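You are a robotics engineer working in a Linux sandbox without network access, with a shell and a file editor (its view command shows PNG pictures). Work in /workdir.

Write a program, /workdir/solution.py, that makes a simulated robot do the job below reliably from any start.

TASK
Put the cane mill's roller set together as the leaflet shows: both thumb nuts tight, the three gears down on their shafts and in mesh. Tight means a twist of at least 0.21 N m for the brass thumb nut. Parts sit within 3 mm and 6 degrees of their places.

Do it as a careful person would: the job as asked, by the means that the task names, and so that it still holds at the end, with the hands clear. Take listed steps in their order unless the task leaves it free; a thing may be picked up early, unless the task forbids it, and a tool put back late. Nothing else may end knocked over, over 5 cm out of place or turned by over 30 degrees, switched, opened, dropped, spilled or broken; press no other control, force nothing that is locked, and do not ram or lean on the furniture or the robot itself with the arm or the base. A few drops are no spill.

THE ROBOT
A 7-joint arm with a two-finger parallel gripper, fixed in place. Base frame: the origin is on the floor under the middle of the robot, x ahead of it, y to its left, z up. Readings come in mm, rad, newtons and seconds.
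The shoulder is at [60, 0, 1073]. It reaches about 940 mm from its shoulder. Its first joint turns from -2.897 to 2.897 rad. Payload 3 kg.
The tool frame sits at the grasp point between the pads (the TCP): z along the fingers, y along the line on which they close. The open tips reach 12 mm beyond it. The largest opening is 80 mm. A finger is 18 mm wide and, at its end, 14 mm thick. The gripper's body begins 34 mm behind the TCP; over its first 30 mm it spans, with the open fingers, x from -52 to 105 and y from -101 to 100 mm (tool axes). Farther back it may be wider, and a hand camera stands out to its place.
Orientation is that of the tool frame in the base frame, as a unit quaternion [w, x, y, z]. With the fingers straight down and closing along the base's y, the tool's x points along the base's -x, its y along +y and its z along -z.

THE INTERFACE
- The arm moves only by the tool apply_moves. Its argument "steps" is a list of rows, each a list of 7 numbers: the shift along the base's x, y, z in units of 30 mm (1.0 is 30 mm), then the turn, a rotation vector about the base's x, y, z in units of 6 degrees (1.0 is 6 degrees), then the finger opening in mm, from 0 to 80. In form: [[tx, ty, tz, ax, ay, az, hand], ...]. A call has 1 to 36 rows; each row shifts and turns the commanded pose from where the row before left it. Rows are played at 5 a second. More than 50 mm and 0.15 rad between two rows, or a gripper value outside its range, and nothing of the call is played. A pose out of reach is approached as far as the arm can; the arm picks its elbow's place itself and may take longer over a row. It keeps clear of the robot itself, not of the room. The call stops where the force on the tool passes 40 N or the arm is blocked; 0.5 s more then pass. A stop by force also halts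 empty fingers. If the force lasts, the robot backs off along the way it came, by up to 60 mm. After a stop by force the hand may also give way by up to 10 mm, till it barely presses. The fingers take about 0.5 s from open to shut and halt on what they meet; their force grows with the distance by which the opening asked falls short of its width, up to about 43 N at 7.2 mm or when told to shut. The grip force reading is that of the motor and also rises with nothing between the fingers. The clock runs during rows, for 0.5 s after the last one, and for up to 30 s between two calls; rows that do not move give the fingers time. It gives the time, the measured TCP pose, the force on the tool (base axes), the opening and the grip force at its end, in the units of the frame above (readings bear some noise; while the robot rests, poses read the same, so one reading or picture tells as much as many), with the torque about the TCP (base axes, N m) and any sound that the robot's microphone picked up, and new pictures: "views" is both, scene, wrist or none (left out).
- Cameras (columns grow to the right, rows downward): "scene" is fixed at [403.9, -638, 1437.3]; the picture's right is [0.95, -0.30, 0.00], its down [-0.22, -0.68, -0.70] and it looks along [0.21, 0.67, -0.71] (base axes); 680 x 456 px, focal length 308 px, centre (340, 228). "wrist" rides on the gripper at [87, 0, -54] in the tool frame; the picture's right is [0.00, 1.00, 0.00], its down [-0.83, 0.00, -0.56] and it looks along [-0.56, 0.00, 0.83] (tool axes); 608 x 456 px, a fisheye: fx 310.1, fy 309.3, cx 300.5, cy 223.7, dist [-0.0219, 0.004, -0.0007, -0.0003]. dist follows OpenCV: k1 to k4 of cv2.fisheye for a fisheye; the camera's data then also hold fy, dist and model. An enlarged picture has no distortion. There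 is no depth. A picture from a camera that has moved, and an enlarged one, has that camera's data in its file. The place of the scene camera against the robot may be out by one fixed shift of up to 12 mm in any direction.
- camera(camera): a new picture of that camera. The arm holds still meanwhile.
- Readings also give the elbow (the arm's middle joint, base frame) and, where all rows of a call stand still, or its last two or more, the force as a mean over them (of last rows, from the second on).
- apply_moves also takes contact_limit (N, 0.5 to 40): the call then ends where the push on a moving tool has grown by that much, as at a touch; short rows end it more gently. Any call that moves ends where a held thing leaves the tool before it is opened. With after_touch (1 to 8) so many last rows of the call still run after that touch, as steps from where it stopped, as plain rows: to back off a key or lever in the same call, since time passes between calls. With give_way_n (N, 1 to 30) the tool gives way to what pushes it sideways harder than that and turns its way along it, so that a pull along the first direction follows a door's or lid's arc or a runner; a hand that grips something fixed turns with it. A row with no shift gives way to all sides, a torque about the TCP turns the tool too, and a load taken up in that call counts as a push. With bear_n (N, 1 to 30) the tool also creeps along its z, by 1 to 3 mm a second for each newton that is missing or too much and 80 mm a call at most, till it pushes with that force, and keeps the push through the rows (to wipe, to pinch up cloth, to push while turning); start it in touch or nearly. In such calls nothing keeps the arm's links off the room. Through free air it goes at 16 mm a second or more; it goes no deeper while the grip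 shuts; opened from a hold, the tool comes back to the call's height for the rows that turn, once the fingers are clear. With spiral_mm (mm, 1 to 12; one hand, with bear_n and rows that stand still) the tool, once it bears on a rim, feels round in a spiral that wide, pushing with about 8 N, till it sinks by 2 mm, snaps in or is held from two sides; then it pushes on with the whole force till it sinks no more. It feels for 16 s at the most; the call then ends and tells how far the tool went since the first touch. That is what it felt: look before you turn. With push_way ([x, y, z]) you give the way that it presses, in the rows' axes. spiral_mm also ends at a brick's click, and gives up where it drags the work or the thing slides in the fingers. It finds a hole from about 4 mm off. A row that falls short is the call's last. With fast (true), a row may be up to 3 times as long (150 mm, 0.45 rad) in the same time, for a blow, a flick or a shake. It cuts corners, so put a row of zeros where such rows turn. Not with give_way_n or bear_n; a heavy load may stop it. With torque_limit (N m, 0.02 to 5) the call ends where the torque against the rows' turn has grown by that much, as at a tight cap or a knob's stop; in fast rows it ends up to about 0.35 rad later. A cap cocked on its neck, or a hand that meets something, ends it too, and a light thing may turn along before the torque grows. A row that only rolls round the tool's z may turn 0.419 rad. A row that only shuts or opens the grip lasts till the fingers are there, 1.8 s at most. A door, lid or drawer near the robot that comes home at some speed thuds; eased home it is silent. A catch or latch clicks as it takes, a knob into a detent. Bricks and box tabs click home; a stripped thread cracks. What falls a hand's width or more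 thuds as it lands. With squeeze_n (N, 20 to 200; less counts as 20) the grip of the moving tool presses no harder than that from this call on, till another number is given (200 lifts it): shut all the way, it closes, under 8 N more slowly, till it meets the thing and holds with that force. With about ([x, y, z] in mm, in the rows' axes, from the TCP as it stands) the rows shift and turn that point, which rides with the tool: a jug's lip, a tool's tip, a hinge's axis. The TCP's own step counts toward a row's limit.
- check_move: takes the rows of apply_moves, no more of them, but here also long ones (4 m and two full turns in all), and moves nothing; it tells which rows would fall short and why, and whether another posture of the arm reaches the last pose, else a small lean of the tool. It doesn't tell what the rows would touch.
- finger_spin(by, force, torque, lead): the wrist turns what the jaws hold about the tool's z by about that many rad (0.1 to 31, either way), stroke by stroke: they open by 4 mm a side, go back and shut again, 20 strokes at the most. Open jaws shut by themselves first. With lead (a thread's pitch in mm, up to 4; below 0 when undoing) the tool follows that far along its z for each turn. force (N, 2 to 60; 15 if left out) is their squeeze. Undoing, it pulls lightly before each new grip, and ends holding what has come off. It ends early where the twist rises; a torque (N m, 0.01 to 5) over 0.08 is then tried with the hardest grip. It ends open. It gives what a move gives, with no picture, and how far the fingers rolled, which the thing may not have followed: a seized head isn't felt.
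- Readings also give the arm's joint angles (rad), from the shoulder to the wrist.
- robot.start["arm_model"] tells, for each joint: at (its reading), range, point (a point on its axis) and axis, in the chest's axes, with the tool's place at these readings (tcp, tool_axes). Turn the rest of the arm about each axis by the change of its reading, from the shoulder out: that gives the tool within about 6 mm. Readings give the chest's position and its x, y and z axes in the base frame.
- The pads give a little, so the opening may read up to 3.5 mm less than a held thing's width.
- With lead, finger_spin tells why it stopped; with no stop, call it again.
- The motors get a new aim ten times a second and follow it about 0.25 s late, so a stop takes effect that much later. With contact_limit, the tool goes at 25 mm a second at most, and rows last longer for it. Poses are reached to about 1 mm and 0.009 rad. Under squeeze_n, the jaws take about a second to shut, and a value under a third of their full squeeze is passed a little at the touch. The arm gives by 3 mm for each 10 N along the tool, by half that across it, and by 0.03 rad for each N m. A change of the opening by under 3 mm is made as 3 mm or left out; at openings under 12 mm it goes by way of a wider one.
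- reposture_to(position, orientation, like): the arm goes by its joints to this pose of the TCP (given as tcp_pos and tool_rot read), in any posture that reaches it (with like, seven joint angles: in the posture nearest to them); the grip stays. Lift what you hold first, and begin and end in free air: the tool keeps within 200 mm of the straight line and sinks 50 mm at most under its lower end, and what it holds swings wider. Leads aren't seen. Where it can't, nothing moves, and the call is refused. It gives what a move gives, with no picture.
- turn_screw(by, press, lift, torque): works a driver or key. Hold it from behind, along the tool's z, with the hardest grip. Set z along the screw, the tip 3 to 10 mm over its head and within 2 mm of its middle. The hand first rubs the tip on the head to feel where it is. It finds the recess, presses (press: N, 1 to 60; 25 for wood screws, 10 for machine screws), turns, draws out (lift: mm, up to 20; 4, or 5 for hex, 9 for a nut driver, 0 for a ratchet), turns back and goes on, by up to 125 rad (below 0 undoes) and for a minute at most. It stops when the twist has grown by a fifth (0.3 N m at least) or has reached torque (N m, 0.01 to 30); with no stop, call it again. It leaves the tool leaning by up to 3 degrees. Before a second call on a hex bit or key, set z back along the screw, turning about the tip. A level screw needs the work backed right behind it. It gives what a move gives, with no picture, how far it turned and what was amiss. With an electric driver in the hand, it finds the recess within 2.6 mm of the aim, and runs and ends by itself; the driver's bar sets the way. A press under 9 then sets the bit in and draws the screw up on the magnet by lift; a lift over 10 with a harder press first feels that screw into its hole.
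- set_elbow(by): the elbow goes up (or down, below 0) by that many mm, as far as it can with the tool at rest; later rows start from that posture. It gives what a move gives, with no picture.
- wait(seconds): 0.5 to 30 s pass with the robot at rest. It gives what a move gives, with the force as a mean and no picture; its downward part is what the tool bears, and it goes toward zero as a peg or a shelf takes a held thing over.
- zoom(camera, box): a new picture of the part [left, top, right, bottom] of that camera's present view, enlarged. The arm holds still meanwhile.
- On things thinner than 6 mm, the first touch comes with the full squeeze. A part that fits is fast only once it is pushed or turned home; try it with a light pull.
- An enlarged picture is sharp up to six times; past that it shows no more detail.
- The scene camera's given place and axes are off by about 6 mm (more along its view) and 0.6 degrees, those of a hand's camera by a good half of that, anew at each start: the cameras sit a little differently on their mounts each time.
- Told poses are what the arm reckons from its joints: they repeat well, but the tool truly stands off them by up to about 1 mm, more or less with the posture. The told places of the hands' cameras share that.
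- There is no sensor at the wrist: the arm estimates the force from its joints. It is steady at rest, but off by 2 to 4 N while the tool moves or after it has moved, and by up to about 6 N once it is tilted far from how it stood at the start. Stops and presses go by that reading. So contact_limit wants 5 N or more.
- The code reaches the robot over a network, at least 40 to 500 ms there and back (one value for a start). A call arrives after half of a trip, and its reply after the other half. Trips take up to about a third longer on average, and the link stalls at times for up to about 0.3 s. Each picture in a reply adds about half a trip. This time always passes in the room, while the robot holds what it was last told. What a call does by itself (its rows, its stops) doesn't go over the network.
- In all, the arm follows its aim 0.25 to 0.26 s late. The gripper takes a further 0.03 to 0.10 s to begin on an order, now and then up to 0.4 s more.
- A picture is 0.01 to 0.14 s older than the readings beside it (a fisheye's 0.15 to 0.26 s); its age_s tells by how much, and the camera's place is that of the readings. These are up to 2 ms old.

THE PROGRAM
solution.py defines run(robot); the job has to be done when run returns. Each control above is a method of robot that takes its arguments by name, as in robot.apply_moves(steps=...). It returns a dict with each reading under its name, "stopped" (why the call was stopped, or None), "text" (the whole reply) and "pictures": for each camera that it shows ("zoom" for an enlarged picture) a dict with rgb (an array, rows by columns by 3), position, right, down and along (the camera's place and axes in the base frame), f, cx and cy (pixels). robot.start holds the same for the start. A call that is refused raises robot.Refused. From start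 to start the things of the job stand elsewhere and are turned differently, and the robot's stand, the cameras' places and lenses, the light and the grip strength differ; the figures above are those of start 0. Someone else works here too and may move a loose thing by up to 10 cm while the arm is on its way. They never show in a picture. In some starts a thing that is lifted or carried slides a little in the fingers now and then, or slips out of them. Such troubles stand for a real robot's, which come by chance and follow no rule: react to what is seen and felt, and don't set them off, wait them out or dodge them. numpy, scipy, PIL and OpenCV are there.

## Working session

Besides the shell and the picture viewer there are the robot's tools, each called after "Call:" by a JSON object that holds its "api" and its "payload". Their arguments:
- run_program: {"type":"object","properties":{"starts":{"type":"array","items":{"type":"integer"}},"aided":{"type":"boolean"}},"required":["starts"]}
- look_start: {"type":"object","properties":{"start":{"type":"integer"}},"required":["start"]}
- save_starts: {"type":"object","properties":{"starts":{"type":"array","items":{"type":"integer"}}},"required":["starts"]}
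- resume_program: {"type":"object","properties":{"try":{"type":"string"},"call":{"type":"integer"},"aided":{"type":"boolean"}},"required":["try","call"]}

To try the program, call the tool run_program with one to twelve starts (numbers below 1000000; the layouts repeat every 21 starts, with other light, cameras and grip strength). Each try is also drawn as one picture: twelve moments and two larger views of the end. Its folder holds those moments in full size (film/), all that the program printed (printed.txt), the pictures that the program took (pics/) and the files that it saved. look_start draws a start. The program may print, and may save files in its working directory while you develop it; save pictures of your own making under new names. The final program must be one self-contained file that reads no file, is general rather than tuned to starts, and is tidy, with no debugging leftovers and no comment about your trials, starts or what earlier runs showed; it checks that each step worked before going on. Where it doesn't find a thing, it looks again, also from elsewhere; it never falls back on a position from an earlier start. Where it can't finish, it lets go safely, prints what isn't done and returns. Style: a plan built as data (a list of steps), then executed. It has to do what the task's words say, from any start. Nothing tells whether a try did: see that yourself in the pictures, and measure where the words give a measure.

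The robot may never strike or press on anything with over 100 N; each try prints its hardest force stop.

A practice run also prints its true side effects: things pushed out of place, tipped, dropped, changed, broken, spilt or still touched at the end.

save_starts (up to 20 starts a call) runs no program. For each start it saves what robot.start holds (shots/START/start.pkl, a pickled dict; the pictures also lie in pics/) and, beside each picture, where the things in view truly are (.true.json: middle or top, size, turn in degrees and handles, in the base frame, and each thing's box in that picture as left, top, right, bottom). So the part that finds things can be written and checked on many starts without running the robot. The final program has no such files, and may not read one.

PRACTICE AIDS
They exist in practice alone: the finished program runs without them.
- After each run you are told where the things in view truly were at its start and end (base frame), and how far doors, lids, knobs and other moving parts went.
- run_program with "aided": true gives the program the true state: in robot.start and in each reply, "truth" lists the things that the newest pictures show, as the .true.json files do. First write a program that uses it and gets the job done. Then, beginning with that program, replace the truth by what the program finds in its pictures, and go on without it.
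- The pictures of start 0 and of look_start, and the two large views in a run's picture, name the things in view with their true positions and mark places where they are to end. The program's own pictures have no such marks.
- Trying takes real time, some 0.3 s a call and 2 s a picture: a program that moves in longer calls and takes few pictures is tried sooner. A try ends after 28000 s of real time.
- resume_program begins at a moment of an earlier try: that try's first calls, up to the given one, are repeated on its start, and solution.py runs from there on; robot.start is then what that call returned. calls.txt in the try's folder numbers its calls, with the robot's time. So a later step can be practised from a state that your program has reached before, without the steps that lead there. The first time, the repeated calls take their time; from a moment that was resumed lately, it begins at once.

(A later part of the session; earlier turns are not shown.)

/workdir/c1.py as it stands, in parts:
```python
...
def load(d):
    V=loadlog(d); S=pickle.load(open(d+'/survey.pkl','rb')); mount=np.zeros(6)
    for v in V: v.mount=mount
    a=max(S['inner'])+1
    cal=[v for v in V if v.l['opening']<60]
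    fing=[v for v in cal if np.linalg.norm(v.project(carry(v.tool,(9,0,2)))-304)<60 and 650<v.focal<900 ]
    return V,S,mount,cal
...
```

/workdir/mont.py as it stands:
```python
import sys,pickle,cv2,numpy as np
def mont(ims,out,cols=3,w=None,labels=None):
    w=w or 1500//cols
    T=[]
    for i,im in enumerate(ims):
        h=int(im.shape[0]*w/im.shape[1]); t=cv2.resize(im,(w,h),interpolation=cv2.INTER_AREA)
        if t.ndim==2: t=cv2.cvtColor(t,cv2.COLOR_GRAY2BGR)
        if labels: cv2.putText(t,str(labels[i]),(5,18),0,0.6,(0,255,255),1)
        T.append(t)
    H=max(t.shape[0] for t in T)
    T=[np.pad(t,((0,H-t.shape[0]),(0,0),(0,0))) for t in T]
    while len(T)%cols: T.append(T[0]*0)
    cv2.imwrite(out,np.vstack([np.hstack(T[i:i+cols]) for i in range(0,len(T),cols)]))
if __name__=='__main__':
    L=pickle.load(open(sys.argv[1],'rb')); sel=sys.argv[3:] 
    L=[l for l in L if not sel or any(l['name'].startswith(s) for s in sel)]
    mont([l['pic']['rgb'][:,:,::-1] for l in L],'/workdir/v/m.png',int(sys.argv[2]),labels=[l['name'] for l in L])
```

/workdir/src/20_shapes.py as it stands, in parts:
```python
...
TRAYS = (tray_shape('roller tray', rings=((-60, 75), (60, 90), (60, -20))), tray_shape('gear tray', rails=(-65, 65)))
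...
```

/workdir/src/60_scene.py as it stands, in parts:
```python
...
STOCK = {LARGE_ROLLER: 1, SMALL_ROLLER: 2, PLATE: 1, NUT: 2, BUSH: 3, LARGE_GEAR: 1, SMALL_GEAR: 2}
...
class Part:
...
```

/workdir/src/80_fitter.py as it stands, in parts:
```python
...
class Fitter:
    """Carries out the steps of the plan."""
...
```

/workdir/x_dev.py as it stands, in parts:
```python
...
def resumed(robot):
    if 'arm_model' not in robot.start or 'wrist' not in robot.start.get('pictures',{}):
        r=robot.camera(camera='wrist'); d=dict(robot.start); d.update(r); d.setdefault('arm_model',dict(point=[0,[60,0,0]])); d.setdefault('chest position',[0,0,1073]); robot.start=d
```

```bash
cd /workdir; awk '/second thumb nut done/{f=1} f' runs/035_start69/log.txt | cut -c1-190 | head -110
```

```text
t552 v66 carry_out ===== second thumb nut done; call 340 cpu 77 rss 340 dq -26
t564 v67 sight bush [653.94 138.95 739.68] yaw 0.1 tilt 0.0 m0.91,0.63
t567 v68 sight bush [654.07 138.99 739.69] yaw 0.0 tilt 0.0 m0.88,0.60
t567 v68 approach lean0 tw-43 d534 lasting True op46
t568 v68 play {'contact_limit': 10} [653.7 139.2 754.2] F[-0.8  1.5 -0.1] op46.0 g0  
t570 v68 play {'squeeze_n': 200} [653.7 139.3 754.2] F[-0.7  1.5  0. ] op31.2 g37  
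t573 v69 measure [-0.45 -0.14 13.61] slant 0.1 moved 0.91 m0.85,0.82
t579 v70 follow_frame [403.88 544.02 739.67] yaw 145.4 tilt 0.0 sh0.83
t579 v71 remeasure [-0.43 19.11 22.32] yaw 150.2 tilt 0.0 sh0.93
t579 v72 measure [-0.45 -0.18 13.66] slant 0.1 moved 0.07 m0.77,0.76
t583 v73 measure [-0.45 -0.25 13.63] slant 0.1 moved 0.07 m0.80,0.78
t586 v73 play {'contact_limit': 6.5} [393.5 527.3 879.5] F[1.1 1.2 1.3] op31.2 g37  
t586 v73 lower to 12.5: [ 0.47 -0.33 12.  ]
t588 v73 play {'contact_limit': 6.5} [393.6 527.3 871.3] F[ 0.7  0.7 -0.3] op31.2 g37  
t588 v73 lower to 4.0: [ 0.57 -0.33  3.8 ]
t589 v73 play {'contact_limit': 6.5} [392.9 526.8 866.3] F[0.8 2.2 0.3] op31.2 g37  
t589 v73 lower to -2.0: [ 0.73 -0.35 -1.2 ]
t597 v73 play {'contact_limit': 28} [393.7 528.4 875. ] F[-1.1  0.4  3.3] op20.1 g0  TOUCH
t599 v74 confirm [ 0.44 -0.14  1.76] tilt 0.0 m0.74
t599 v74 carry_out ===== bush of the large roller done; call 370 cpu 85 rss 340 dq -19
t608 v75 sight bush [520.10 237.26 743.68] yaw 0.0 tilt 0.0 m0.88,0.53
t611 v76 sight bush [520.18 237.29 743.69] yaw 0.0 tilt 0.0 m0.91,0.68
t611 v76 approach lean0 tw23 d443 lasting True op46
t613 v76 play {'contact_limit': 10} [520.  237.3 758.7] F[0.2 2.2 1.9] op46.0 g0  
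t614 v76 play {'squeeze_n': 200} [519.8 237.2 758.2] F[0.1 2.  1.7] op31.2 g38  
t616 v77 measure [-0.34 -0.02 14.18] slant -0.1 moved 0.33 m0.84,0.84
t623 v78 follow_frame [403.92 544.24 739.67] yaw 145.4 tilt 0.0 sh0.89
t623 v79 remeasure [35.85 -15.90 22.31] yaw -148.6 tilt 0.0 sh1.00
t623 v80 measure [-0.34 -0.06 14.11] slant -0.1 moved 0.08 m0.74,0.73
t626 v81 measure [-0.33 -0.18 14.  ] slant -0.1 moved 0.16 m0.82,0.79
t630 v81 play {'contact_limit': 6.5} [383.3 577.1 880. ] F[-0.9  1.2  0.5] op31.2 g36  
t630 v81 lower to 12.5: [ 0.14 -0.3  12.13]
t632 v81 play {'contact_limit': 6.5} [383.1 577.2 872. ] F[-0.1  1.2  0.3] op31.2 g37  
t632 v81 lower to 4.0: [-0.06 -0.24  4.13]
t634 v81 play {'contact_limit': 6.5} [383.3 577.4 867.9] F[-0.6  0.2  5.8] op31.2 g37  
t634 v81 lower to -2.0: [ 0.19 -0.18  0.03]
t640 v81 play {'contact_limit': 28} [384.  578.8 880.6] F[-0.9  2.   3.2] op20.1 g0  TOUCH
t645 v81 play {'contact_limit': 31} [385.5 579.9 880.3] F[0.4 2.7 1.7] op20.1 g0  TOUCH
t649 v81 play {'contact_limit': 34} [386.1 581.2 880.3] F[-0.5  1.4  0.9] op20.1 g0  stopped in row 13: the force on the tool passed its limit at 40 N (the readings are from a
t652 v82 confirm TROUBLE the bush is not down on its seat m0.73
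t656 v82 play {'contact_limit': 20} [383.3 577.6 973.3] F[-0.3  0.9  0.3] op20.1 g0  
t656 v82 recover 
t662 v82 play {'contact_limit': 28} [384.  579.3 880.6] F[-1.9 -0.3  3.8] op20.1 g0  TOUCH
t667 v82 play {'contact_limit': 31} [384.3 580.  880.4] F[-0.2  1.5  0.5] op20.1 g0  stopped in row 16: the force on the tool passed its limit at 40 N (the readings are from a
t672 v82 play {'contact_limit': 34} [384.5 581.7 880.1] F[-0.8 -0.1  3.8] op20.1 g0  TOUCH
t676 v83 confirm TROUBLE the bush is not down on its seat m0.74
t681 v83 play {'contact_limit': 20} [383.2 578.1 974. ] F[-1.1  1.9  0.3] op20.1 g0  
t681 v83 recover 
t687 v83 play {'contact_limit': 28} [383.7 579.8 880.5] F[-0.3  0.1  1.9] op20.1 g1  TOUCH
t691 v83 play {'contact_limit': 31} [383.9 579.2 881.5] F[-0.6  0.3  1. ] op20.1 g0  TOUCH
t696 v83 play {'contact_limit': 34} [383.9 578.9 880.5] F[-1.   0.7  2.3] op20.1 g0  TOUCH
t700 v84 confirm TROUBLE the bush is not down on its seat m0.72
t704 v84 play {'contact_limit': 20} [383.  577.4 974.1] F[-0.5  0.1  0.9] op20.1 g0  
t704 v84 recover 
t710 v84 play {'contact_limit': 28} [384.6 580.7 880.2] F[-1.5  0.5  2. ] op20.1 g0  TOUCH
t715 v84 play {'contact_limit': 31} [384.6 581.1 880.4] F[0.6 0.3 1.3] op20.1 g0  TOUCH
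t720 v84 play {'contact_limit': 34} [384.3 580.7 880.1] F[-0.9  0.   2.5] op20.1 g0  TOUCH
t724 v85 confirm TROUBLE the bush is not down on its seat m0.70
t728 v85 play {'contact_limit': 20} [383.3 576.4 973.3] F[-0.7  0.   1.2] op20.1 g0  
t728 v85 recover 
t734 v85 play {'contact_limit': 28} [383.9 578.6 880.5] F[-0.5  0.1  5.4] op20.1 g0  TOUCH
t739 v85 play {'contact_limit': 31} [383.9 578.4 880.5] F[-0.8  0.3  2.1] op20.1 g0  TOUCH
t744 v85 play {'contact_limit': 34} [384.4 578.3 880.3] F[-1.1  1.8  2.6] op20.1 g0  TOUCH
t748 v86 confirm TROUBLE the bush is not down on its seat m0.74
t752 v86 play {'contact_limit': 20} [383.8 576.9 974.1] F[ 0.1  1.  -1.5] op20.1 g0  
t752 v86 recover 
t758 v86 play {'contact_limit': 28} [383.4 578.7 880.5] F[-1.  -0.6  4.7] op20.1 g0  TOUCH
t763 v86 play {'contact_limit': 31} [383.5 578.7 880.6] F[-1.2  0.9  4. ] op20.1 g1  TOUCH
t768 v86 play {'contact_limit': 34} [384.4 579.9 880.5] F[-0.2  0.8  3.1] op20.1 g0  TOUCH
t771 v87 confirm TROUBLE the bush is not down on its seat m0.72
t776 v87 play {'contact_limit': 20} [383.2 577.2 972.6] F[ 0.   0.1 -0.5] op20.1 g0  
t776 v87 recover 
t782 v87 play {'contact_limit': 28} [384.6 580.1 880.6] F[0.3 0.6 3.4] op20.1 g1  TOUCH
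t786 v87 play {'contact_limit': 31} [384.4 581.1 880.2] F[0.1 1.2 4.9] op20.1 g1  TOUCH
t791 v87 play {'contact_limit': 34} [384.6 579.8 880.4] F[-0.4  0.2  3.8] op20.1 g0  TOUCH
t795 v88 confirm TROUBLE the bush is not down on its seat m0.70
t799 v88 play {'contact_limit': 20} [383.1 577.3 973.5] F[-0.4 -0.1  0.5] op20.1 g0  
t799 v88 recover 
t805 v88 play {'contact_limit': 28} [384.1 578.8 880.6] F[0.1 0.4 3.2] op20.1 g0  TOUCH
t809 v88 play {'contact_limit': 31} [383.6 578.5 880.8] F[-0.1  0.4  2.3] op20.1 g0  TOUCH
t814 v88 play {'contact_limit': 34} [383.4 578.1 880.4] F[-0.9  1.9  4.5] op20.1 g0  TOUCH
t819 v89 confirm TROUBLE the bush is not down on its seat m0.74
t819 v89 carry_out TROUBLE bush of the first small roller did not work out m
```

```bash
cd /workdir && cut -c1-200 runs/035_start66/log.txt | head -70
```

```text
t79 v18 carry_out ===== find the frame and the parts done; call 53 cpu 135 rss 339 dq -13 missing {}
t114 v19 sight large roller [240.53 485.24 766.38] yaw -137.2 tilt 90.7 m0.70,0.43
t117 v20 sight large roller [240.70 485.02 766.50] yaw -137.2 tilt 90.5 m0.71,0.48
t117 v20 approach lean3 tw73 d396 lasting True op28
t120 v20 play {'contact_limit': 10} [306.2 413.8 769. ] F[-1.5  0.9  1.7] op27.5 g0  
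t121 v20 play {'squeeze_n': 200} [306.  413.7 769. ] F[-1.6  0.9  1.8] op13.4 g32  
t122 v20 play {'squeeze_n': 20} [306.  413.7 769. ] F[-1.5  0.9  1.7] op13.6 g19  
t124 v20 play {} [306.  414.1 823.7] F[0.3 1.4 1.7] op0.0 g0  stopped in row 7: the held thing left the tool; the commanded pose is now the measured one
t129 v20 play {'contact_limit': 20} [305.4 413.7 868.2] F[0.2 0.9 0.2] op22.1 g0  
t144 v23 search large roller missing 0 ['[232.95 468.28 767.37] yaw -79.3 tilt 90.7']
t144 v23 recover 
t171 v24 sight large roller [233.12 470.08 766.52] yaw -132.3 tilt 90.6 m0.67,0.35
t174 v25 sight large roller [233.22 469.82 766.68] yaw -134.7 tilt 90.4 m0.67,0.40
t174 v25 approach lean1 tw73 d386 lasting True op28
t177 v25 play {'contact_limit': 10} [297.9 397.6 769.4] F[0.8 2.2 1.4] op27.8 g0  
t178 v25 play {'squeeze_n': 200} [297.8 397.4 769.4] F[0.2 1.6 1.7] op13.4 g32  
t179 v25 play {'squeeze_n': 20} [297.8 397.4 769.4] F[0.3 2.  1.5] op13.6 g20  
t184 v26 measure [-36.43   0.08  91.39] slant -20.5 moved 106.48 m0.36,0.68
t188 v27 measure [-29.72   0.18  94.13] slant -16.1 moved 7.25 m0.42,0.69
t191 v28 measure [-1.99  0.29 99.2 ] slant 1.6 moved 28.19 m0.40,0.62
t193 v28 play {'squeeze_n': 200} [ 298.3  398.4 1010.8] F[-0.5  0.9 -5.4] op13.6 g32  
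t196 v29 measure [-1.99  0.32 99.18] slant 1.6 moved 0.03 m0.60,0.67
t198 EXTRA ['heard: thud'] ['stopped', 'text', 'heard', 'stopped in row 6', 'pictures']
t198 v29 play {} [ 430.   473.  1006.2] F[-1.4  2.   0.4] op0.0 g2  stopped in row 6: the held thing left the tool; the commanded pose is now the measured one
t198 v29 follow_frame TROUBLE the arm was stopped: stopped in row 6: the held thing left the tool; the commanded pose is now the measured one m
t201 EXTRA ['heard: thud, thud'] ['stopped', 'text', 'heard', 'pictures']
t204 v29 play {'contact_limit': 20} [ 430.2  472.5 1051.4] F[-0.5  0.9  0.1] op22.1 g0  
t393 v67 search large roller missing 1 []
t393 v67 recover 
t566 v102 search large roller missing 1 []
t566 v102 approach TROUBLE no large roller was found m0.30,0.29
t601 v102 play {'contact_limit': 20} [ 805.5  192.5 1015.1] F[0.  1.8 0.6] op80.0 g0  
t601 v102 recover 
t751 v137 search large roller missing 1 []
t751 v137 approach TROUBLE no large roller was found m0.27,0.33
t786 v137 play {'contact_limit': 20} [ 106.7  769.3 1015.5] F[-1.2  1.   0.7] op80.0 g0  
t786 v137 recover 
t930 v172 search large roller missing 1 []
t930 v172 approach TROUBLE no large roller was found m0.20,0.24
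t965 v172 play {'contact_limit': 20} [ 804.5  193.7 1015.3] F[-0.1  2.1 -0.1] op80.0 g0  
t965 v172 recover 
t1110 v207 search large roller missing 1 []
t1110 v207 approach TROUBLE no large roller was found m0.26,0.27
t1145 v207 play {'contact_limit': 20} [ 106.   769.3 1015. ] F[0.8 2.1 0.2] op80.0 g0  
t1145 v207 recover 
t1285 v242 search large roller missing 1 []
t1285 v242 approach TROUBLE no large roller was found m0.26,0.25
t1320 v242 play {'contact_limit': 20} [ 805.4  193.2 1015.1] F[0.  4.1 0.9] op80.0 g0  
t1320 v242 recover 
t1461 v277 search large roller missing 1 []
t1461 v277 approach TROUBLE no large roller was found m0.26,0.21
t1461 v277 carry_out TROUBLE large roller did not work out m
```

```bash
cd /workdir && for s in 67 69 70 73 74 76 78 81 82; do echo "== $s"; grep -E "contact_limit': (28|31|34)|lower to -2.0|bush.*done|confirm" runs/035_start$s/log.txt | awk '/lower to -2.0/{n++} n>=3' | cut -c1-120 | head -16; done
```

```text
== 67
t676 v92 lower to -2.0: [ 0.5   0.76 -1.17]
t683 v92 play {'contact_limit': 28} [797.2 176.5 874.9] F[-6.1 -2.1 22.9] op20.8 g1  
t686 v93 confirm [-0.29  0.14  1.  ] tilt 0.0 m0.86
t686 v93 carry_out ===== bush of the first small roller done; call 445 cpu 135 rss 336 dq -8
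t714 v100 lower to -2.0: [ 0.56  0.25 -2.01]
t721 v100 play {'contact_limit': 28} [769.3 109.5 875.1] F[-7.5 -0.4 22.9] op19.5 g0  
t722 v100 play {'contact_limit': 31} [769.3 109.6 875.1] F[-7.6 -0.4 22.9] op19.5 g0  
t724 v100 play {'contact_limit': 34} [769.4 109.6 875.1] F[-7.6 -0.4 22.9] op19.5 g0  
t728 v101 confirm [0.01 0.02 1.13] tilt 0.0 m0.87
t728 v101 carry_out ===== bush of the second small roller done; call 479 cpu 139 rss 336 dq -8
t759 v109 confirm [ 0.08 -0.15  1.06] tilt 0.0 m0.87
t796 v118 confirm [-0.23  0.05  0.35] tilt 0.0 m0.82
t831 v127 confirm [-0.03 -0.04  0.46] tilt 0.0 m0.82
== 69
t589 v73 lower to -2.0: [ 0.73 -0.35 -1.2 ]
t597 v73 play {'contact_limit': 28} [393.7 528.4 875. ] F[-1.1  0.4  3.3] op20.1 g0  TOUCH
t599 v74 confirm [ 0.44 -0.14  1.76] tilt 0.0 m0.74
t599 v74 carry_out ===== bush of the large roller done; call 370 cpu 85 rss 340 dq -19
t634 v81 lower to -2.0: [ 0.19 -0.18  0.03]
t640 v81 play {'contact_limit': 28} [384.  578.8 880.6] F[-0.9  2.   3.2] op20.1 g0  TOUCH
t645 v81 play {'contact_limit': 31} [385.5 579.9 880.3] F[0.4 2.7 1.7] op20.1 g0  TOUCH
t649 v81 play {'contact_limit': 34} [386.1 581.2 880.3] F[-0.5  1.4  0.9] op20.1 g0  stopped in row 13: the force on the
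t652 v82 confirm TROUBLE the bush is not down on its seat m0.73
t662 v82 play {'contact_limit': 28} [384.  579.3 880.6] F[-1.9 -0.3  3.8] op20.1 g0  TOUCH
t667 v82 play {'contact_limit': 31} [384.3 580.  880.4] F[-0.2  1.5  0.5] op20.1 g0  stopped in row 16: the force on the
t672 v82 play {'contact_limit': 34} [384.5 581.7 880.1] F[-0.8 -0.1  3.8] op20.1 g0  TOUCH
t676 v83 confirm TROUBLE the bush is not down on its seat m0.74
t687 v83 play {'contact_limit': 28} [383.7 579.8 880.5] F[-0.3  0.1  1.9] op20.1 g1  TOUCH
t691 v83 play {'contact_limit': 31} [383.9 579.2 881.5] F[-0.6  0.3  1. ] op20.1 g0  TOUCH
t696 v83 play {'contact_limit': 34} [383.9 578.9 880.5] F[-1.   0.7  2.3] op20.1 g0  TOUCH
== 70
t631 v75 lower to -2.0: [-0.26 -0.11 -1.25]
t639 v75 play {'contact_limit': 28} [ 480.9 -497.4  875.1] F[-2.5  6.1 24.8] op19.7 g0  
t642 v76 confirm [-0.02  0.01 -0.66] tilt 0.0 m0.85
t642 v76 carry_out ===== bush of the large roller done; call 366 cpu 80 rss 341 dq 11
t684 v83 play {'contact_limit': 28} [ 437.9 -468.2  875.2] F[0.  2.9 3.3] op19.9 g0  TOUCH
t688 v84 confirm [0.08 0.02 2.51] tilt 0.0 m0.89
t688 v84 carry_out ===== bush of the first small roller done; call 395 cpu 83 rss 341 dq 10
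t723 v91 lower to -2.0: [ 1.12 -0.1  -2.55]
t730 v91 play {'contact_limit': 28} [ 508.6 -456.7  875.4] F[-6.2 10.8 24.6] op20.4 g1  
t733 v92 confirm [ 0.08 -0.06  2.12] tilt 0.0 m0.89
t733 v92 carry_out ===== bush of the second small roller done; call 424 cpu 88 rss 341 dq 8
t774 v100 confirm [ 0.22 -0.02  0.92] tilt 0.0 m0.83
t819 v109 confirm [ 0.11 -0.19  0.18] tilt 0.0 m0.76
t861 v118 confirm [0.06 0.39 0.2 ] tilt 0.0 m0.82
== 73
t523 v73 lower to -2.0: [-0.6  -0.13 -0.36]
t531 v73 play {'contact_limit': 28} [355.6 504.4 875.3] F[-1.   0.   0.7] op19.7 g0  TOUCH
t533 v74 confirm [ 0.16 -0.02  0.74] tilt 0.0 m0.84
t533 v74 carry_out ===== bush of the large roller done; call 364 cpu 78 rss 339 dq -13
t564 v81 lower to -2.0: [ 0.37  0.14 -1.84]
t571 v81 play {'contact_limit': 28} [320.  540.6 875. ] F[0.5 0.8 2. ] op20.4 g0  TOUCH
t573 v82 confirm [ 0.27 -0.04 -0.52] tilt 0.0 m0.83
t573 v82 carry_out ===== bush of the first small roller done; call 393 cpu 83 rss 339 dq -12
t600 v89 lower to -2.0: [ 0.39  0.52 -0.6 ]
t606 v89 play {'contact_limit': 28} [391.2 540.  880.6] F[0.6 0.2 1.2] op19.7 g0  TOUCH
t611 v89 play {'contact_limit': 31} [391.4 542.1 880.5] F[-0.6 -0.2  0.7] op19.7 g0  TOUCH
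t615 v89 play {'contact_limit': 34} [391.8 542.1 880.2] F[ 1.  -0.4  2.4] op19.9 g0  TOUCH
t619 v90 confirm TROUBLE the bush is not down on its seat m0.74
t629 v90 play {'contact_limit': 28} [391.1 542.9 880.4] F[-0.1 -1.2  1.2] op19.7 g0  TOUCH
t634 v90 play {'contact_limit': 31} [391.5 542.3 880. ] F[ 0.3 -0.8  2.7] op19.9 g0  TOUCH
t638 v90 play {'contact_limit': 34} [391.3 541.8 880.3] F[ 0.  -0.1  2.1] op19.7 g0  TOUCH
== 74
t663 v76 lower to -2.0: [ 0.28 -0.64 -1.88]
t670 v76 play {'contact_limit': 28} [614.1 -72.  875.3] F[ 1.5  0.3 -0.5] op20.1 g0  stopped in row 9: the force on the 
t674 v76 play {'contact_limit': 31} [615.1 -71.4 875.1] F[-0.1 -0.6  3.7] op20.1 g0  TOUCH
t677 v77 confirm [ 0.08 -0.34  0.33] tilt 0.0 m0.82
t677 v77 carry_out ===== bush of the large roller done; call 373 cpu 78 rss 335 dq 34
t720 v84 play {'contact_limit': 28} [578.7 -36.4 880.9] F[ 1.3 -1.4  2.7] op19.7 g0  TOUCH
t724 v84 play {'contact_limit': 31} [578.4 -35.7 879.6] F[ 0.9  0.9 -0.4] op19.7 g0  TOUCH
t729 v84 play {'contact_limit': 34} [577.1 -35.9 875.1] F[-2.4  0.5  2.9] op19.7 g0  TOUCH
t733 v85 confirm [ 0.04 -0.2   0.59] tilt 0.0 m0.85
t733 v85 carry_out ===== bush of the first small roller done; call 405 cpu 82 rss 335 dq 34
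t775 v92 play {'contact_limit': 28} [649.8 -35.1 875.2] F[0.5 0.5 3.7] op20.1 g0  TOUCH
t779 v92 play {'contact_limit': 31} [649.4 -34.7 875.1] F[-0.7 -0.1  2.8] op20.1 g0  TOUCH
t782 v93 confirm [-0.01 -0.22 -0.08] tilt 0.0 m0.87
t782 v93 carry_out ===== bush of the second small roller done; call 435 cpu 86 rss 335 dq 31
t821 v101 confirm [ 0.1  -0.04  1.  ] tilt 0.0 m0.86
t864 v110 confirm [ 0.49 -0.29  0.62] tilt 0.0 m0.83
== 76
t651 v78 lower to -2.0: [-0.03  0.79  0.2 ]
t658 v78 play {'contact_limit': 28} [515.4 471.  880.8] F[-0.1 -1.   4.9] op20.2 g0  TOUCH
t663 v78 play {'contact_limit': 31} [515.8 471.1 881.1] F[ 0.1 -0.6  2.6] op20.2 g0  TOUCH
t668 v78 play {'contact_limit': 34} [515.2 470.7 880.7] F[-0.2 -1.6  5.2] op20.2 g0  TOUCH
t671 v79 confirm [-0.02  0.04  3.42] tilt 0.0 m0.80
t671 v79 carry_out ===== bush of the large roller done; call 377 cpu 119 rss 341 dq -12
t711 v86 lower to -2.0: [ 0.44  0.38 -2.29]
t719 v86 play {'contact_limit': 28} [560.7 493.7 875.6] F[-0.5 -1.5  1.8] op20.2 g0  TOUCH
t722 v87 confirm [ 0.17 -0.03  1.02] tilt 0.0 m0.89
t722 v87 carry_out ===== bush of the first small roller done; call 412 cpu 122 rss 341 dq -13
t756 v94 lower to -2.0: [ 0.17  0.76 -1.88]
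t765 v94 play {'contact_limit': 28} [539.1 424.6 875.4] F[-0.5 -0.2  5.2] op20.2 g0  TOUCH
t768 v95 confirm [-0.14  0.14  2.21] tilt 0.0 m0.87
t768 v95 carry_out ===== bush of the second small roller done; call 442 cpu 126 rss 341 dq -15
t841 v105 confirm [ 0.19 -0.35 -0.46] tilt 0.0 m0.85
t889 v114 confirm [ 0.2  -0.3   0.65] tilt 0.0 m0.83
== 78
t625 v95 lower to -2.0: [-0.02  0.25 -2.45]
t632 v95 play {'contact_limit': 28} [506.5 508.7 875.6] F[-0.2  0.3 -1.3] op20.0 g0  TOUCH
t634 v96 confirm [-0.05  0.05  0.53] tilt 0.0 m0.84
t634 v96 carry_out ===== bush of the large roller done; call 437 cpu 165 rss 341 dq -33
t668 v103 play {'contact_limit': 28} [491.8 460.6 881.4] F[0.  0.7 1.2] op20.0 g0  TOUCH
t672 v103 play {'contact_limit': 31} [491.5 460.2 881.2] F[ 0.  -1.1  3.6] op20.0 g0  TOUCH
t676 v103 play {'contact_limit': 34} [492.3 459.9 881.3] F[-1.1 -1.   3.1] op20.2 g0  TOUCH
t679 v104 confirm TROUBLE the bush is not down on its seat m0.81
t689 v104 play {'contact_limit': 28} [492.3 460.2 881.3] F[ 0.1 -0.4  3.7] op20.2 g1  TOUCH
t693 v104 play {'contact_limit': 31} [492.4 460.6 881.3] F[-0.5 -1.3  3.2] op20.2 g0  TOUCH
t697 v104 play {'contact_limit': 34} [493.6 460.6 879.4] F[-0.7  0.4 -1.7] op19.9 g0  TOUCH
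t701 v105 confirm [-0.2  -0.11  0.06] tilt 0.0 m0.86
t701 v105 carry_out ===== bush of the first small roller done; call 483 cpu 169 rss 341 dq -46
t731 v112 lower to -2.0: [-0.05  0.11 -1.66]
t738 v112 play {'contact_limit': 28} [457.7 522.5 875.5] F[-2.7  0.1  5. ] op20.3 g0  TOUCH
t741 v113 confirm [-0.04 -0.02  0.59] tilt 0.0 m0.85
== 81
t610 v77 lower to -2.0: [ 0.36 -0.16 -2.35]
t618 v77 play {'contact_limit': 28} [413.7 575.1 874.8] F[ 0.4 -1.9  3.7] op20.1 g0  TOUCH
t621 v78 confirm [ 0.32 -0.14  1.03] tilt 0.0 m0.79
t621 v78 carry_out ===== bush of the large roller done; call 374 cpu 79 rss 336 dq -9
t665 v85 play {'contact_limit': 28} [464.6 576.8 874.6] F[-2.9 -6.7 24. ] op20.3 g0  
t667 v86 confirm [ 0.02 -0.04 -0.28] tilt 0.0 m0.87
t667 v86 carry_out ===== bush of the first small roller done; call 403 cpu 86 rss 336 dq -6
== 82
t753 v93 lower to -2.0: [-0.44 -0.55 -1.99]
t761 v93 play {'contact_limit': 28} [744.   91.4 875.9] F[-6.5  0.5 23.4] op20.3 g0  
t763 v94 confirm [-0.03 -0.24 -1.27] tilt 0.0 m0.75
t763 v94 carry_out ===== bush of the large roller done; call 459 cpu 120 rss 339 dq 7
t801 v101 lower to -2.0: [ 0.34  0.46 -0.23]
t807 v101 play {'contact_limit': 28} [700.6  64.8 881.3] F[-2.7  0.1  3.5] op20.3 g0  TOUCH
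t811 v101 play {'contact_limit': 31} [700.5  64.3 881.3] F[-0.9  0.4  2.4] op20.3 g0  TOUCH
t815 v101 play {'contact_limit': 34} [700.8  64.6 881.4] F[-1.4  0.4  2.9] op20.3 g0  TOUCH
t820 v102 confirm TROUBLE the bush is not down on its seat m0.80
t830 v102 play {'contact_limit': 28} [701.   63.7 881.1] F[-2.4  0.1  3.1] op20.3 g1  TOUCH
t834 v102 play {'contact_limit': 31} [700.3  63.1 881.1] F[-1.2  0.1  2.5] op20.3 g0  TOUCH
t839 v102 play {'contact_limit': 34} [702.3  64.9 881. ] F[-2.6  0.9  4.6] op20.3 g0  TOUCH
t843 v103 confirm TROUBLE the bush is not down on its seat m0.85
t854 v103 play {'contact_limit': 28} [701.3  64.3 881. ] F[-2.8  0.9  4. ] op20.3 g1  TOUCH
t858 v103 play {'contact_limit': 31} [700.8  64.7 881. ] F[-1.8  0.4  4. ] op19.9 g0  TOUCH
t862 v103 play {'contact_limit': 34} [701.1  65.1 881.3] F[-2.1  1.1  3.7] op20.3 g0  TOUCH
```

```bash
cd /workdir && grep -B7 -A12 -E "left the tool|left the fingers|nearly slid" runs/035_start{74,78,81,82}/log.txt | cut -c15-190
```

```text
78/log.txt-t774 v121 confirm [-0.37 -0.02  0.58] tilt 0.0 m0.85
78/log.txt-t774 v121 carry_out ===== large gear done; call 541 cpu 178 rss 341 dq -36
78/log.txt-t784 v122 sight small gear [676.51 106.54 744.04] yaw -10.0 tilt 0.0 m0.32,0.85
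78/log.txt-t786 v123 sight small gear [676.66 106.53 744.08] yaw -10.0 tilt 0.0 m0.33,0.85
78/log.txt-t786 v123 approach lean0 tw20 d547 lasting True op38
78/log.txt-t788 v123 play {'contact_limit': 10} [676.3 106.8 770.5] F[-1.2  0.2 -2.9] op38.2 g0  
78/log.txt-t789 v123 play {'squeeze_n': 200} [676.3 106.8 770.6] F[-1.  -0.2 -2.9] op24.4 g43  
78/log.txt:t790 v123 play {} [676.3 106.9 800.3] F[-0.3 -1.  -2.1] op0.0 g32  stopped in row 3: the held thing left the tool; the commanded pose is now the measured one
78/log.txt-t795 v123 play {'contact_limit': 20} [676.4 107.  845.3] F[-2.7  0.2 -2.4] op32.1 g0  
78/log.txt-t806 v126 search small gear missing 0 ['[546.39 219.43 743.42] yaw 19.1 tilt 0.0', '[676.36 107.04 742.91] yaw -7.5 tilt 0.0']
78/log.txt-t806 v126 recover 
78/log.txt-t815 v127 sight small gear [677.11 106.55 744.05] yaw -7.6 tilt 0.0 m0.33,0.84
78/log.txt-t817 v128 sight small gear [677.08 106.53 744.04] yaw -7.6 tilt 0.0 m0.35,0.85
78/log.txt-t817 v128 approach lean0 tw23 d547 lasting True op38
78/log.txt-t819 v128 play {'contact_limit': 10} [676.9 106.7 769.2] F[-0.9  0.  -2. ] op37.7 g0  
78/log.txt-t820 v128 play {'squeeze_n': 200} [677.  106.6 769.4] F[-0.3  0.  -2.2] op24.4 g43  
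78/log.txt-t823 v129 measure [-0.03  0.01 24.99] slant 0.0 moved 0.37 m0.83,0.83
78/log.txt-t828 v130 follow_frame [488.58 498.81 740.05] yaw -61.0 tilt 0.0 sh0.80
78/log.txt-t828 v131 remeasure [35.93 -16.32 22.28] yaw -112.1 tilt 0.0 sh0.96
78/log.txt-t828 v132 remeasure [-0.80 19.23 123.56] yaw 72.8 tilt 0.0 sh0.88

81/log.txt-t677 v88 approach lean0 tw10 d580 lasting True op46
81/log.txt-t679 v88 play {'contact_limit': 10} [566.3 420.4 757.9] F[ 1.5 -0.6  2. ] op46.2 g0  
81/log.txt-t685 v88 play {'squeeze_n': 200} [565.8 420.3 758.1] F[0.2 1.  1.8] op34.0 g33  
81/log.txt-t690 v89 measure [ 0.01 -0.69 14.47] slant 0.2 moved 0.75 m0.63,0.60
81/log.txt-t694 EXTRA ['heard: thud'] ['stopped', 'text', 'heard', 'pictures']
81/log.txt-t698 v90 follow_frame [428.37 559.34 739.30] yaw 48.5 tilt 0.0 sh0.93
81/log.txt-t698 v91 remeasure [-34.50 -15.94 22.20] yaw -100.2 tilt 0.0 sh1.00
81/log.txt:t698 v92 measure TROUBLE the bush left the fingers m
81/log.txt-t704 v92 play {'contact_limit': 20} [ 450.7  487.6 1033.7] F[ 0.2 -1.2  0.8] op40.0 g0  
81/log.txt-t756 v105 search bush missing 0 ['[242.97 709.12 742.78] yaw -0.0 tilt 0.0']
81/log.txt-t756 v105 recover 
81/log.txt-t782 v109 search bush missing 0 ['[216.69 858.31 745.38] yaw 0.0 tilt 0.0']
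81/log.txt-t782 v109 sight TROUBLE the bush was not where it had been m0.40,0.43
81/log.txt-t788 v109 play {'contact_limit': 20} [ 259.   694.3 1021.7] F[ 0.  -0.4 -0.2] op80.0 g0  
81/log.txt-t788 v109 recover 
81/log.txt-t814 v113 search bush missing 0 ['[316.76 791.32 741.91] yaw 0.0 tilt 0.0']
81/log.txt-t814 v113 sight TROUBLE the bush was not where it had been m0.43,0.45
81/log.txt-t819 v113 play {'contact_limit': 20} [ 212.6  748.2 1021.3] F[0.1 0.  0.3] op80.0 g0  
81/log.txt-t819 v113 recover 
81/log.txt-t961 v152 search bush missing 1 []

82/log.txt-t140 v26 carry_out ===== large roller done; call 79 cpu 57 rss 339 dq 1
82/log.txt-t146 v27 sight small roller [578.95 415.13 744.67] yaw 29.7 tilt 0.0 m0.35,0.76
82/log.txt-t149 v28 sight small roller [578.97 415.09 744.68] yaw 30.1 tilt 0.0 m0.36,0.78
82/log.txt-t149 v28 approach lean0 tw21 d577 lasting True op28
82/log.txt-t151 v28 play {'contact_limit': 10} [578.7 414.6 841.5] F[-0.9  0.8  0.1] op27.7 g0  
82/log.txt-t152 v28 play {'squeeze_n': 200} [578.7 414.6 841.7] F[-0.8  0.8  0.4] op13.7 g39  
82/log.txt-t155 v29 measure [-0.99 -0.01 96.79] slant -0.3 moved 0.23 m0.72,0.80
82/log.txt:t158 v29 play {} [ 588.6  403.  1001.7] F[-0.9  0.7  0.1] op0.0 g30  stopped in row 4: the held thing left the tool; the commanded pose is now the measured one
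82/log.txt:t158 v29 follow_frame TROUBLE the arm was stopped: stopped in row 4: the held thing left the tool; the commanded pose is now the measured one m
82/log.txt-t163 v29 play {'contact_limit': 20} [ 588.2  402.8 1046.9] F[ 0.6  0.8 -1.6] op21.8 g0  
82/log.txt-t175 v32 search small roller missing 0 ['[730.23 513.46 744.97] yaw -35.2 tilt 0.0', '[649.46 515.96 762.89] yaw -116.9 tilt 89.3']
82/log.txt-t175 v32 recover 
82/log.txt-t208 v33 sight small roller [731.84 514.11 744.67] yaw -35.5 tilt 0.0 m0.31,0.71
82/log.txt-t211 v34 sight small roller [731.92 514.14 744.67] yaw -35.6 tilt 0.0 m0.29,0.76
82/log.txt-t211 v34 approach lean15 tw18 d711 lasting True op28
82/log.txt-t213 v34 play {'contact_limit': 10} [731.9 513.  843.5] F[-0.5  1.1  0. ] op27.7 g0  
82/log.txt-t215 v34 play {'squeeze_n': 200} [731.8 512.9 843.2] F[-0.6  1.1 -0.3] op13.7 g39  
82/log.txt-t219 v35 measure [24.1  -0.01 94.78] slant 14.9 moved 0.74 m0.68,0.64
82/log.txt-t226 v36 follow_frame [723.81 96.27 740.67] yaw -101.7 tilt 0.0 sh0.81
82/log.txt-t226 v37 measure [24.13  0.03 94.9 ] slant 14.9 moved 0.13 m0.73,0.72
82/log.txt-t230 v38 measure [24.11 -0.09 94.82] slant 14.9 moved 0.14 m0.63,0.65
```

```bash
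cd /workdir && cat vw.py && grep -n "BUSH" src/20_shapes.py && python3 vw.py runs/035_start69 3 74 81 82 83 85 89
```

```text
"vw.py rundir cols idx... : logged views with their last fits"
from dev import *
V=loadlog(sys.argv[1]); idx=[]
for a in sys.argv[3:]:
    idx+=list(range(int(a.split(':')[0]),int(a.split(':')[1] or len(V)))) if ':' in a else [int(a)]
ims=[];lab=[]
for i in idx:
    v=V[i]; F={}
    for n,w,s,_ in v.l['fits']:
        if n in SHAPES: F[(n,tuple((w[:2,3]/25).round()))]=(SHAPES[n],w,s)
    ims.append(overlay(v,[f[:2] for f in F.values()][-6:])); lab.append('%d t%d '%(i,v.l['clock'])+' '.join('%.2f'%f[2] for f in list(F.values())[-6:]))
c=int(sys.argv[2]); mont(ims,'/workdir/v/m.png',c,min(608,1400//c),lab)
135:BUSH_BODY, BUSH_HEIGHT = 6.0, 14.0
181:    shape = Shape('bush').tube(11.5, 0, BUSH_BODY, 2).tube(16, BUSH_BODY, BUSH_HEIGHT - 0.4, 4)
182:    shape.round_patch('brass', 11, BUSH_HEIGHT / 2)
183:    return shape.ring(15.8, BUSH_HEIGHT - 0.1, 44).ring(7.85, BUSH_HEIGHT, 28).ring(15.9, BUSH_BODY + 0.1, 36)
252:FRAME, PLATE, BUSH, NUT = frame_shape(), plate_shape(), bush_shape(), nut_shape()
```

View /workdir/v/m.png

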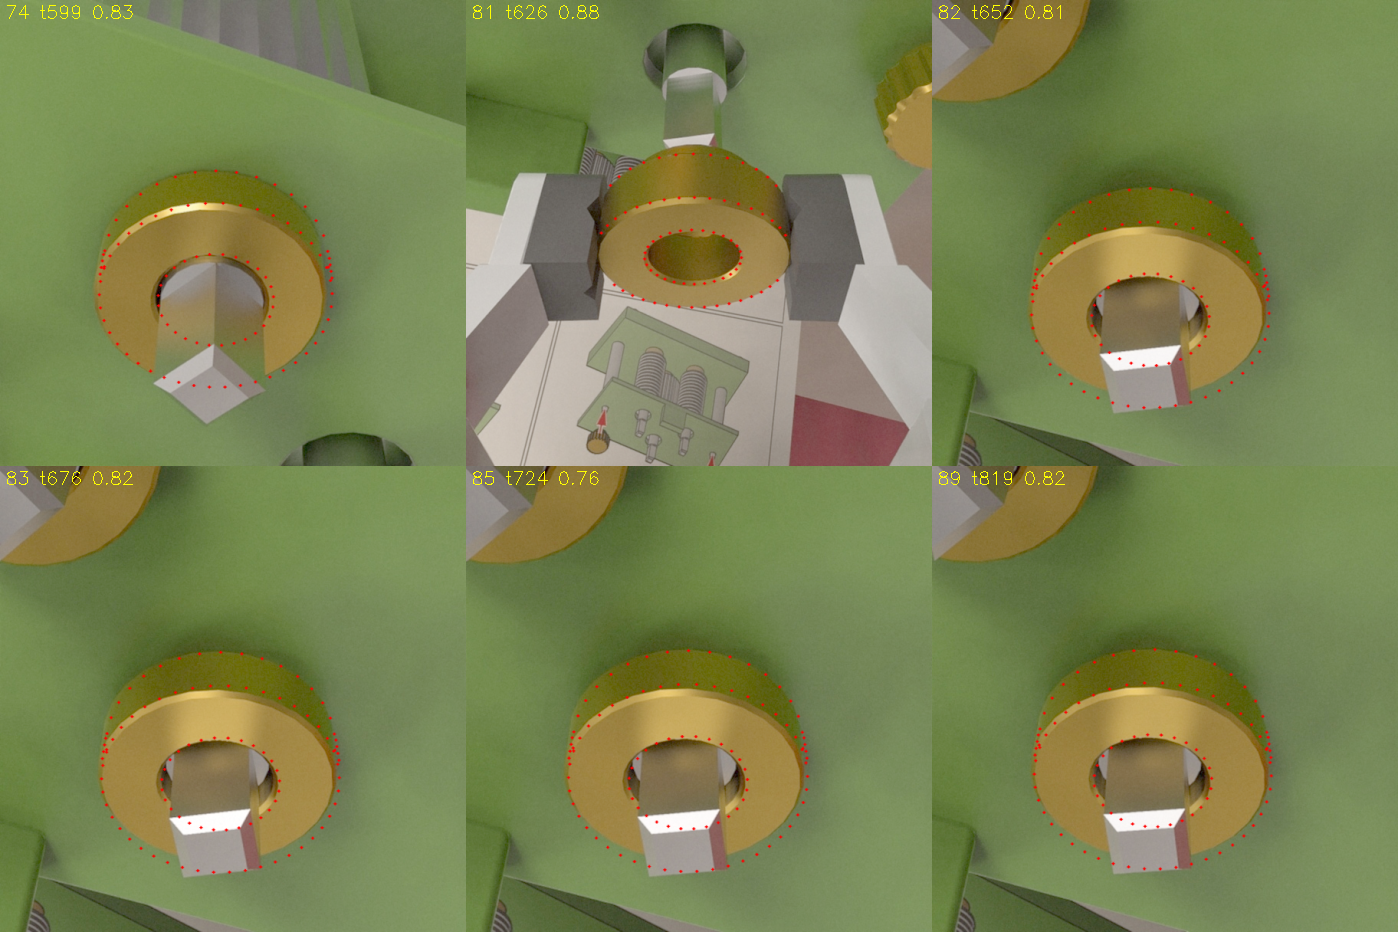

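```bash
cd /workdir && python3 vw.py runs/035_start81 3 87 88 89 90 93 94; cat x9.py | head -40; grep -n "def state_scene" -A22 dev.py
```

```text
def go(robot):
    resumed(robot); arm=Arm(robot); arm.hand=0; out=open('trace.txt','w')
    def say(*a,**k): print(*a,file=out,flush=True,**k)
    def nut():
        r=robot.camera(camera='wrist'); T=r['truth']; t=min([t for t in T if 'nut' in t['name']],key=lambda t:np.linalg.norm(np.subtract(t['centre'],arm.tool[:3,3])))
        return t
    def y(): return int(nut()['yaw'])
    t=nut(); say(t); xy=np.array([583.6,-16.5])
    def home(tw,z=870.2):
        arm.wind(upright_tool((*xy,z),arm.bearing(arm.tool[:3,3])+tw*DEG))
    def stroke(n,z=870.2,adv=0):
        home(180,z); arm.set_opening(0,squeeze_n=n); arm.roll(265*DEG,adv); m=arm.reply['moment'][2]; arm.set_opening(40); return '%d'%(y())
    arm.go(shifted(arm.aim,-UP)); arm.roll(265*DEG,.92); arm.set_opening(40)
    last=y()
    for k in range(10):
        t=nut(); r=stroke(20,t['foot_top_z'][0]+16,.5); say(r,t['centre'],end=' ')
        if abs(wrap(y()-last,360))<25: break
        last=y()
    def undo(to):
        a=y(); home(60); arm.set_opening(0,squeeze_n=200); arm.roll(-(to-a+3)*DEG); say('\nundone',y(),end=' ')
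    for lim in (.15,.2,.25,.3,.35,.4,.15,.2,.25,.3,.35,.4,.2,.25,.3):
        undo(22); t0=heading(arm.tool[:3,0])
        st=arm.play([arm.aim@spun(j*1.5*DEG) for j in range(1,37)],torque_limit=lim)
        say('lim',lim,'stop' if st else 'none','tool %.1f'%(wrap(heading(arm.tool[:3,0])-t0)/DEG),'M %.2f'%arm.reply['moment'][2],'yaw',y(),'F',arm.reply['finger_force'],end=' ')
        arm.set_opening(40)
    for rep in range(2):
        undo(22)
        for k in range(25):
            arm.play([arm.aim@spun(2*DEG)]); say('%.2f'%arm.reply['moment'][2],end=' ')
            if k%4==0: say('[%d]'%y(),end=' ')
        arm.set_opening(40)
    for n in (22,26,32,40):
        undo(22); arm.set_opening(40); say(n,[stroke(n) for _ in range(8 if n==22 else 3)],nut()['centre'])
54:def state_scene(d,k):
55-    D=pickle.load(open(d+'/states.pkl','rb'))[k][2]; sc=fake_scene(D); sc.leaflet=D['leaflet']; sc.level=D['level']
56-    sc.loose=[Part(SHAPES[n],w) for n,w in D['loose']]; sc.fitted=[(SHAPES[n],w) for n,w in D['fitted']]; sc.trays=[([t for t in TRAYS if t.name==n][0],w) for n,w in D['trays']]; return sc
```

View /workdir/v/m.png

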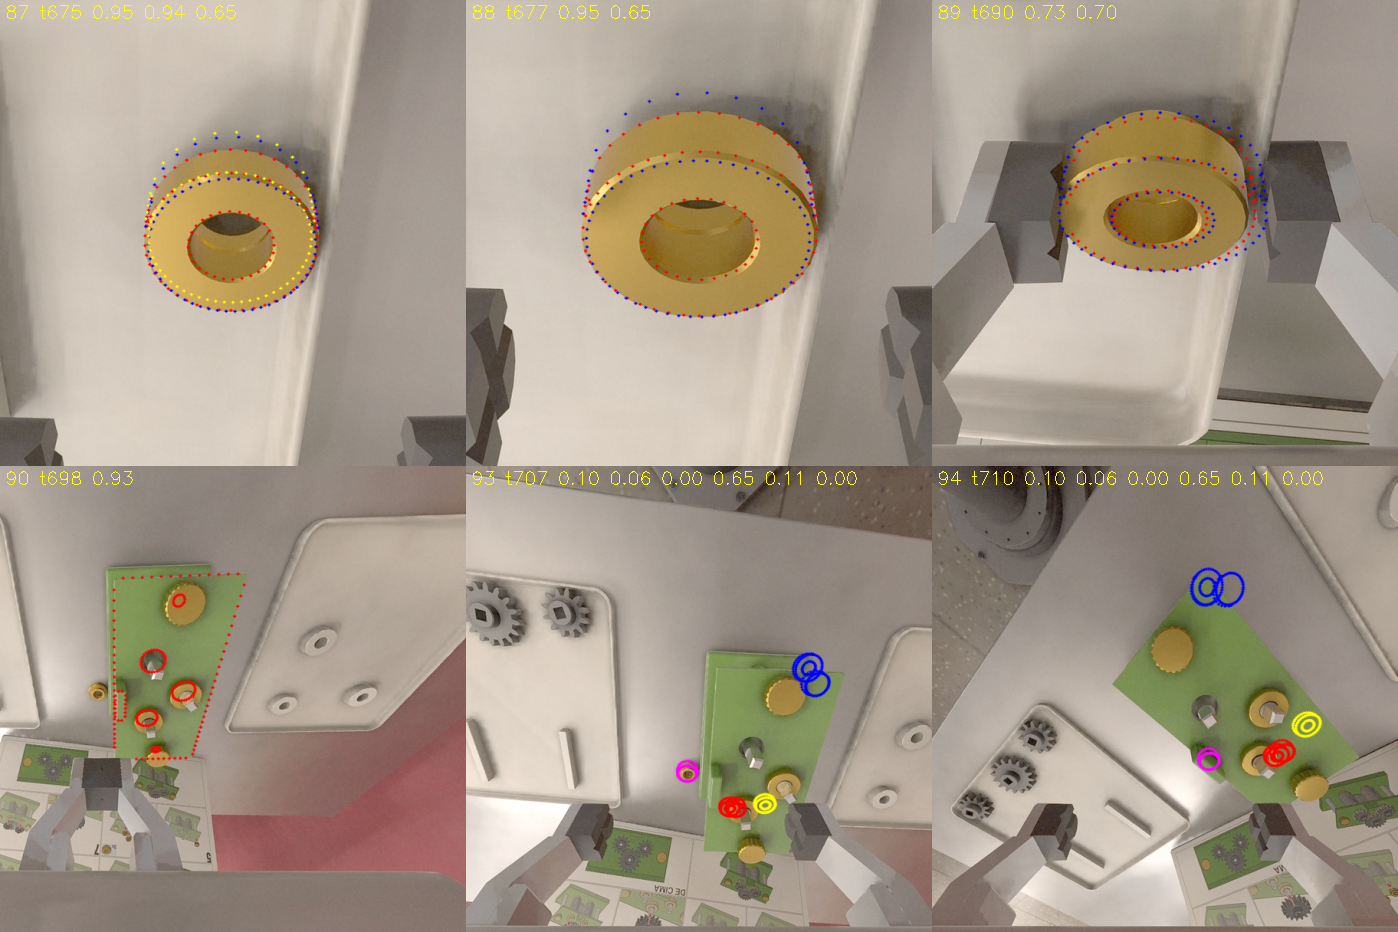

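```bash
cd /workdir
cat > mkres.py <<'E'
"mkres.py rundir k : writes x_res.py that restores the state after step k"
import sys,pickle,base64
n,call,D=pickle.load(open(sys.argv[1]+'/states.pkl','rb'))[int(sys.argv[2])]
print(n,'call',call)
def plain(x):
    import numpy as np
    if isinstance(x,np.ndarray): return x.tolist()
    if isinstance(x,(list,tuple)): return [plain(y) for y in x]
    if isinstance(x,np.floating): return float(x)
    return x
open('x_res.py','w').write('''
_D=%r
_K=%d
def restored(robot):
    resumed(robot); f=Fitter(robot); sc=f.scene; A=np.array; S={s.name:s for s in (*STOCK,*TRAYS)}
    f.arm.mount[:]=_D['mount']; f.arm.shoulder=A(_D['shoulder']); sc.level=_D['level']; sc.frame=A(_D['frame']); sc.leaflet=A(_D['leaflet'])
    sc.corner=None if _D['corner'] is None else A(_D['corner']); sc.wall=_D['wall']
    sc.trays=[(S[n],A(w)) for n,w in _D['trays']]; sc.loose=[Part(S[n],A(w)) for n,w in _D['loose']]; sc.fitted=[(S[n],A(w)) for n,w in _D['fitted']]
    return f
'''%({k:plain(v) for k,v in D.items()},int(sys.argv[2])))
E
python3 mkres.py runs/035_start69 7; sed -n 365,374p runs/035_start69/calls.txt | cut -c1-150; grep -n "def finger_skin" -A14 src/20_shapes.py; grep -n "def tray" -A22 src/20_shapes.py; grep -n "^def skin\|^def box_skin" -A8 src/20_shapes.py
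```

```text
bush of the large roller call 370
365 591.7 s apply_moves
366 592.8 s apply_moves
367 597.1 s apply_moves
368 598.6 s apply_moves
369 599.8 s wait
370 599.9 s zoom
371 607.5 s apply_moves
372 608.6 s wait
373 608.9 s zoom
374 609.9 s apply_moves
268:def finger_skin(opening):
269-    return finger_shape(opening).skin(4)
208:def tray_shape(name, rings=(), rails=()):
209-    shape = Shape(name, 2 * np.pi)
210-    for side in (-1, 1):
211-        shape.line((-125, side * 154.5, 15), (125, side * 154.5, 15), 28)
212-        shape.line((side * 139.5, -140, 15), (side * 139.5, 140, 15), 30)
213-        shape.box((-139, side * 152 - 2.5, 0), (139, side * 152 + 2.5, TRAY_RIM - 1))
214-        shape.box((side * 137 - 2.5, -154, 0), (side * 137 + 2.5, 154, TRAY_RIM - 1))
215-    for at in rings:
216-        shape.tube(19.5, TRAY_FLOOR, 17, at=at).ring(19.3, 17, 20, at).ring(8, 17, 10, at)
217-    for x in rails:
218-        shape.box((x - 5, 20, TRAY_FLOOR), (x + 5, 120, TRAY_RIM)).rectangle(5, 50, TRAY_RIM, (2, 20), (x, 70))
219-    shape.grain = shape
220-    return shape
221-
222-
223-def leaflet_shape():
224-    """The leaflet in the axes of its lower edge, with y leading behind it."""
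225-    shape = Shape('leaflet', 2 * np.pi).line((-210, 0, 1), (210, 0, 1), 40)
226-    for x in (-210, 210):
227-        shape.line((x, 0, 1), (x, 134, 265), 24)
228-    for low in range(0, 265, 14):
229-        shape.box((-210, low * 134 / 265 + 1, low), (210, 195, low + 14))
230-    return shape
```

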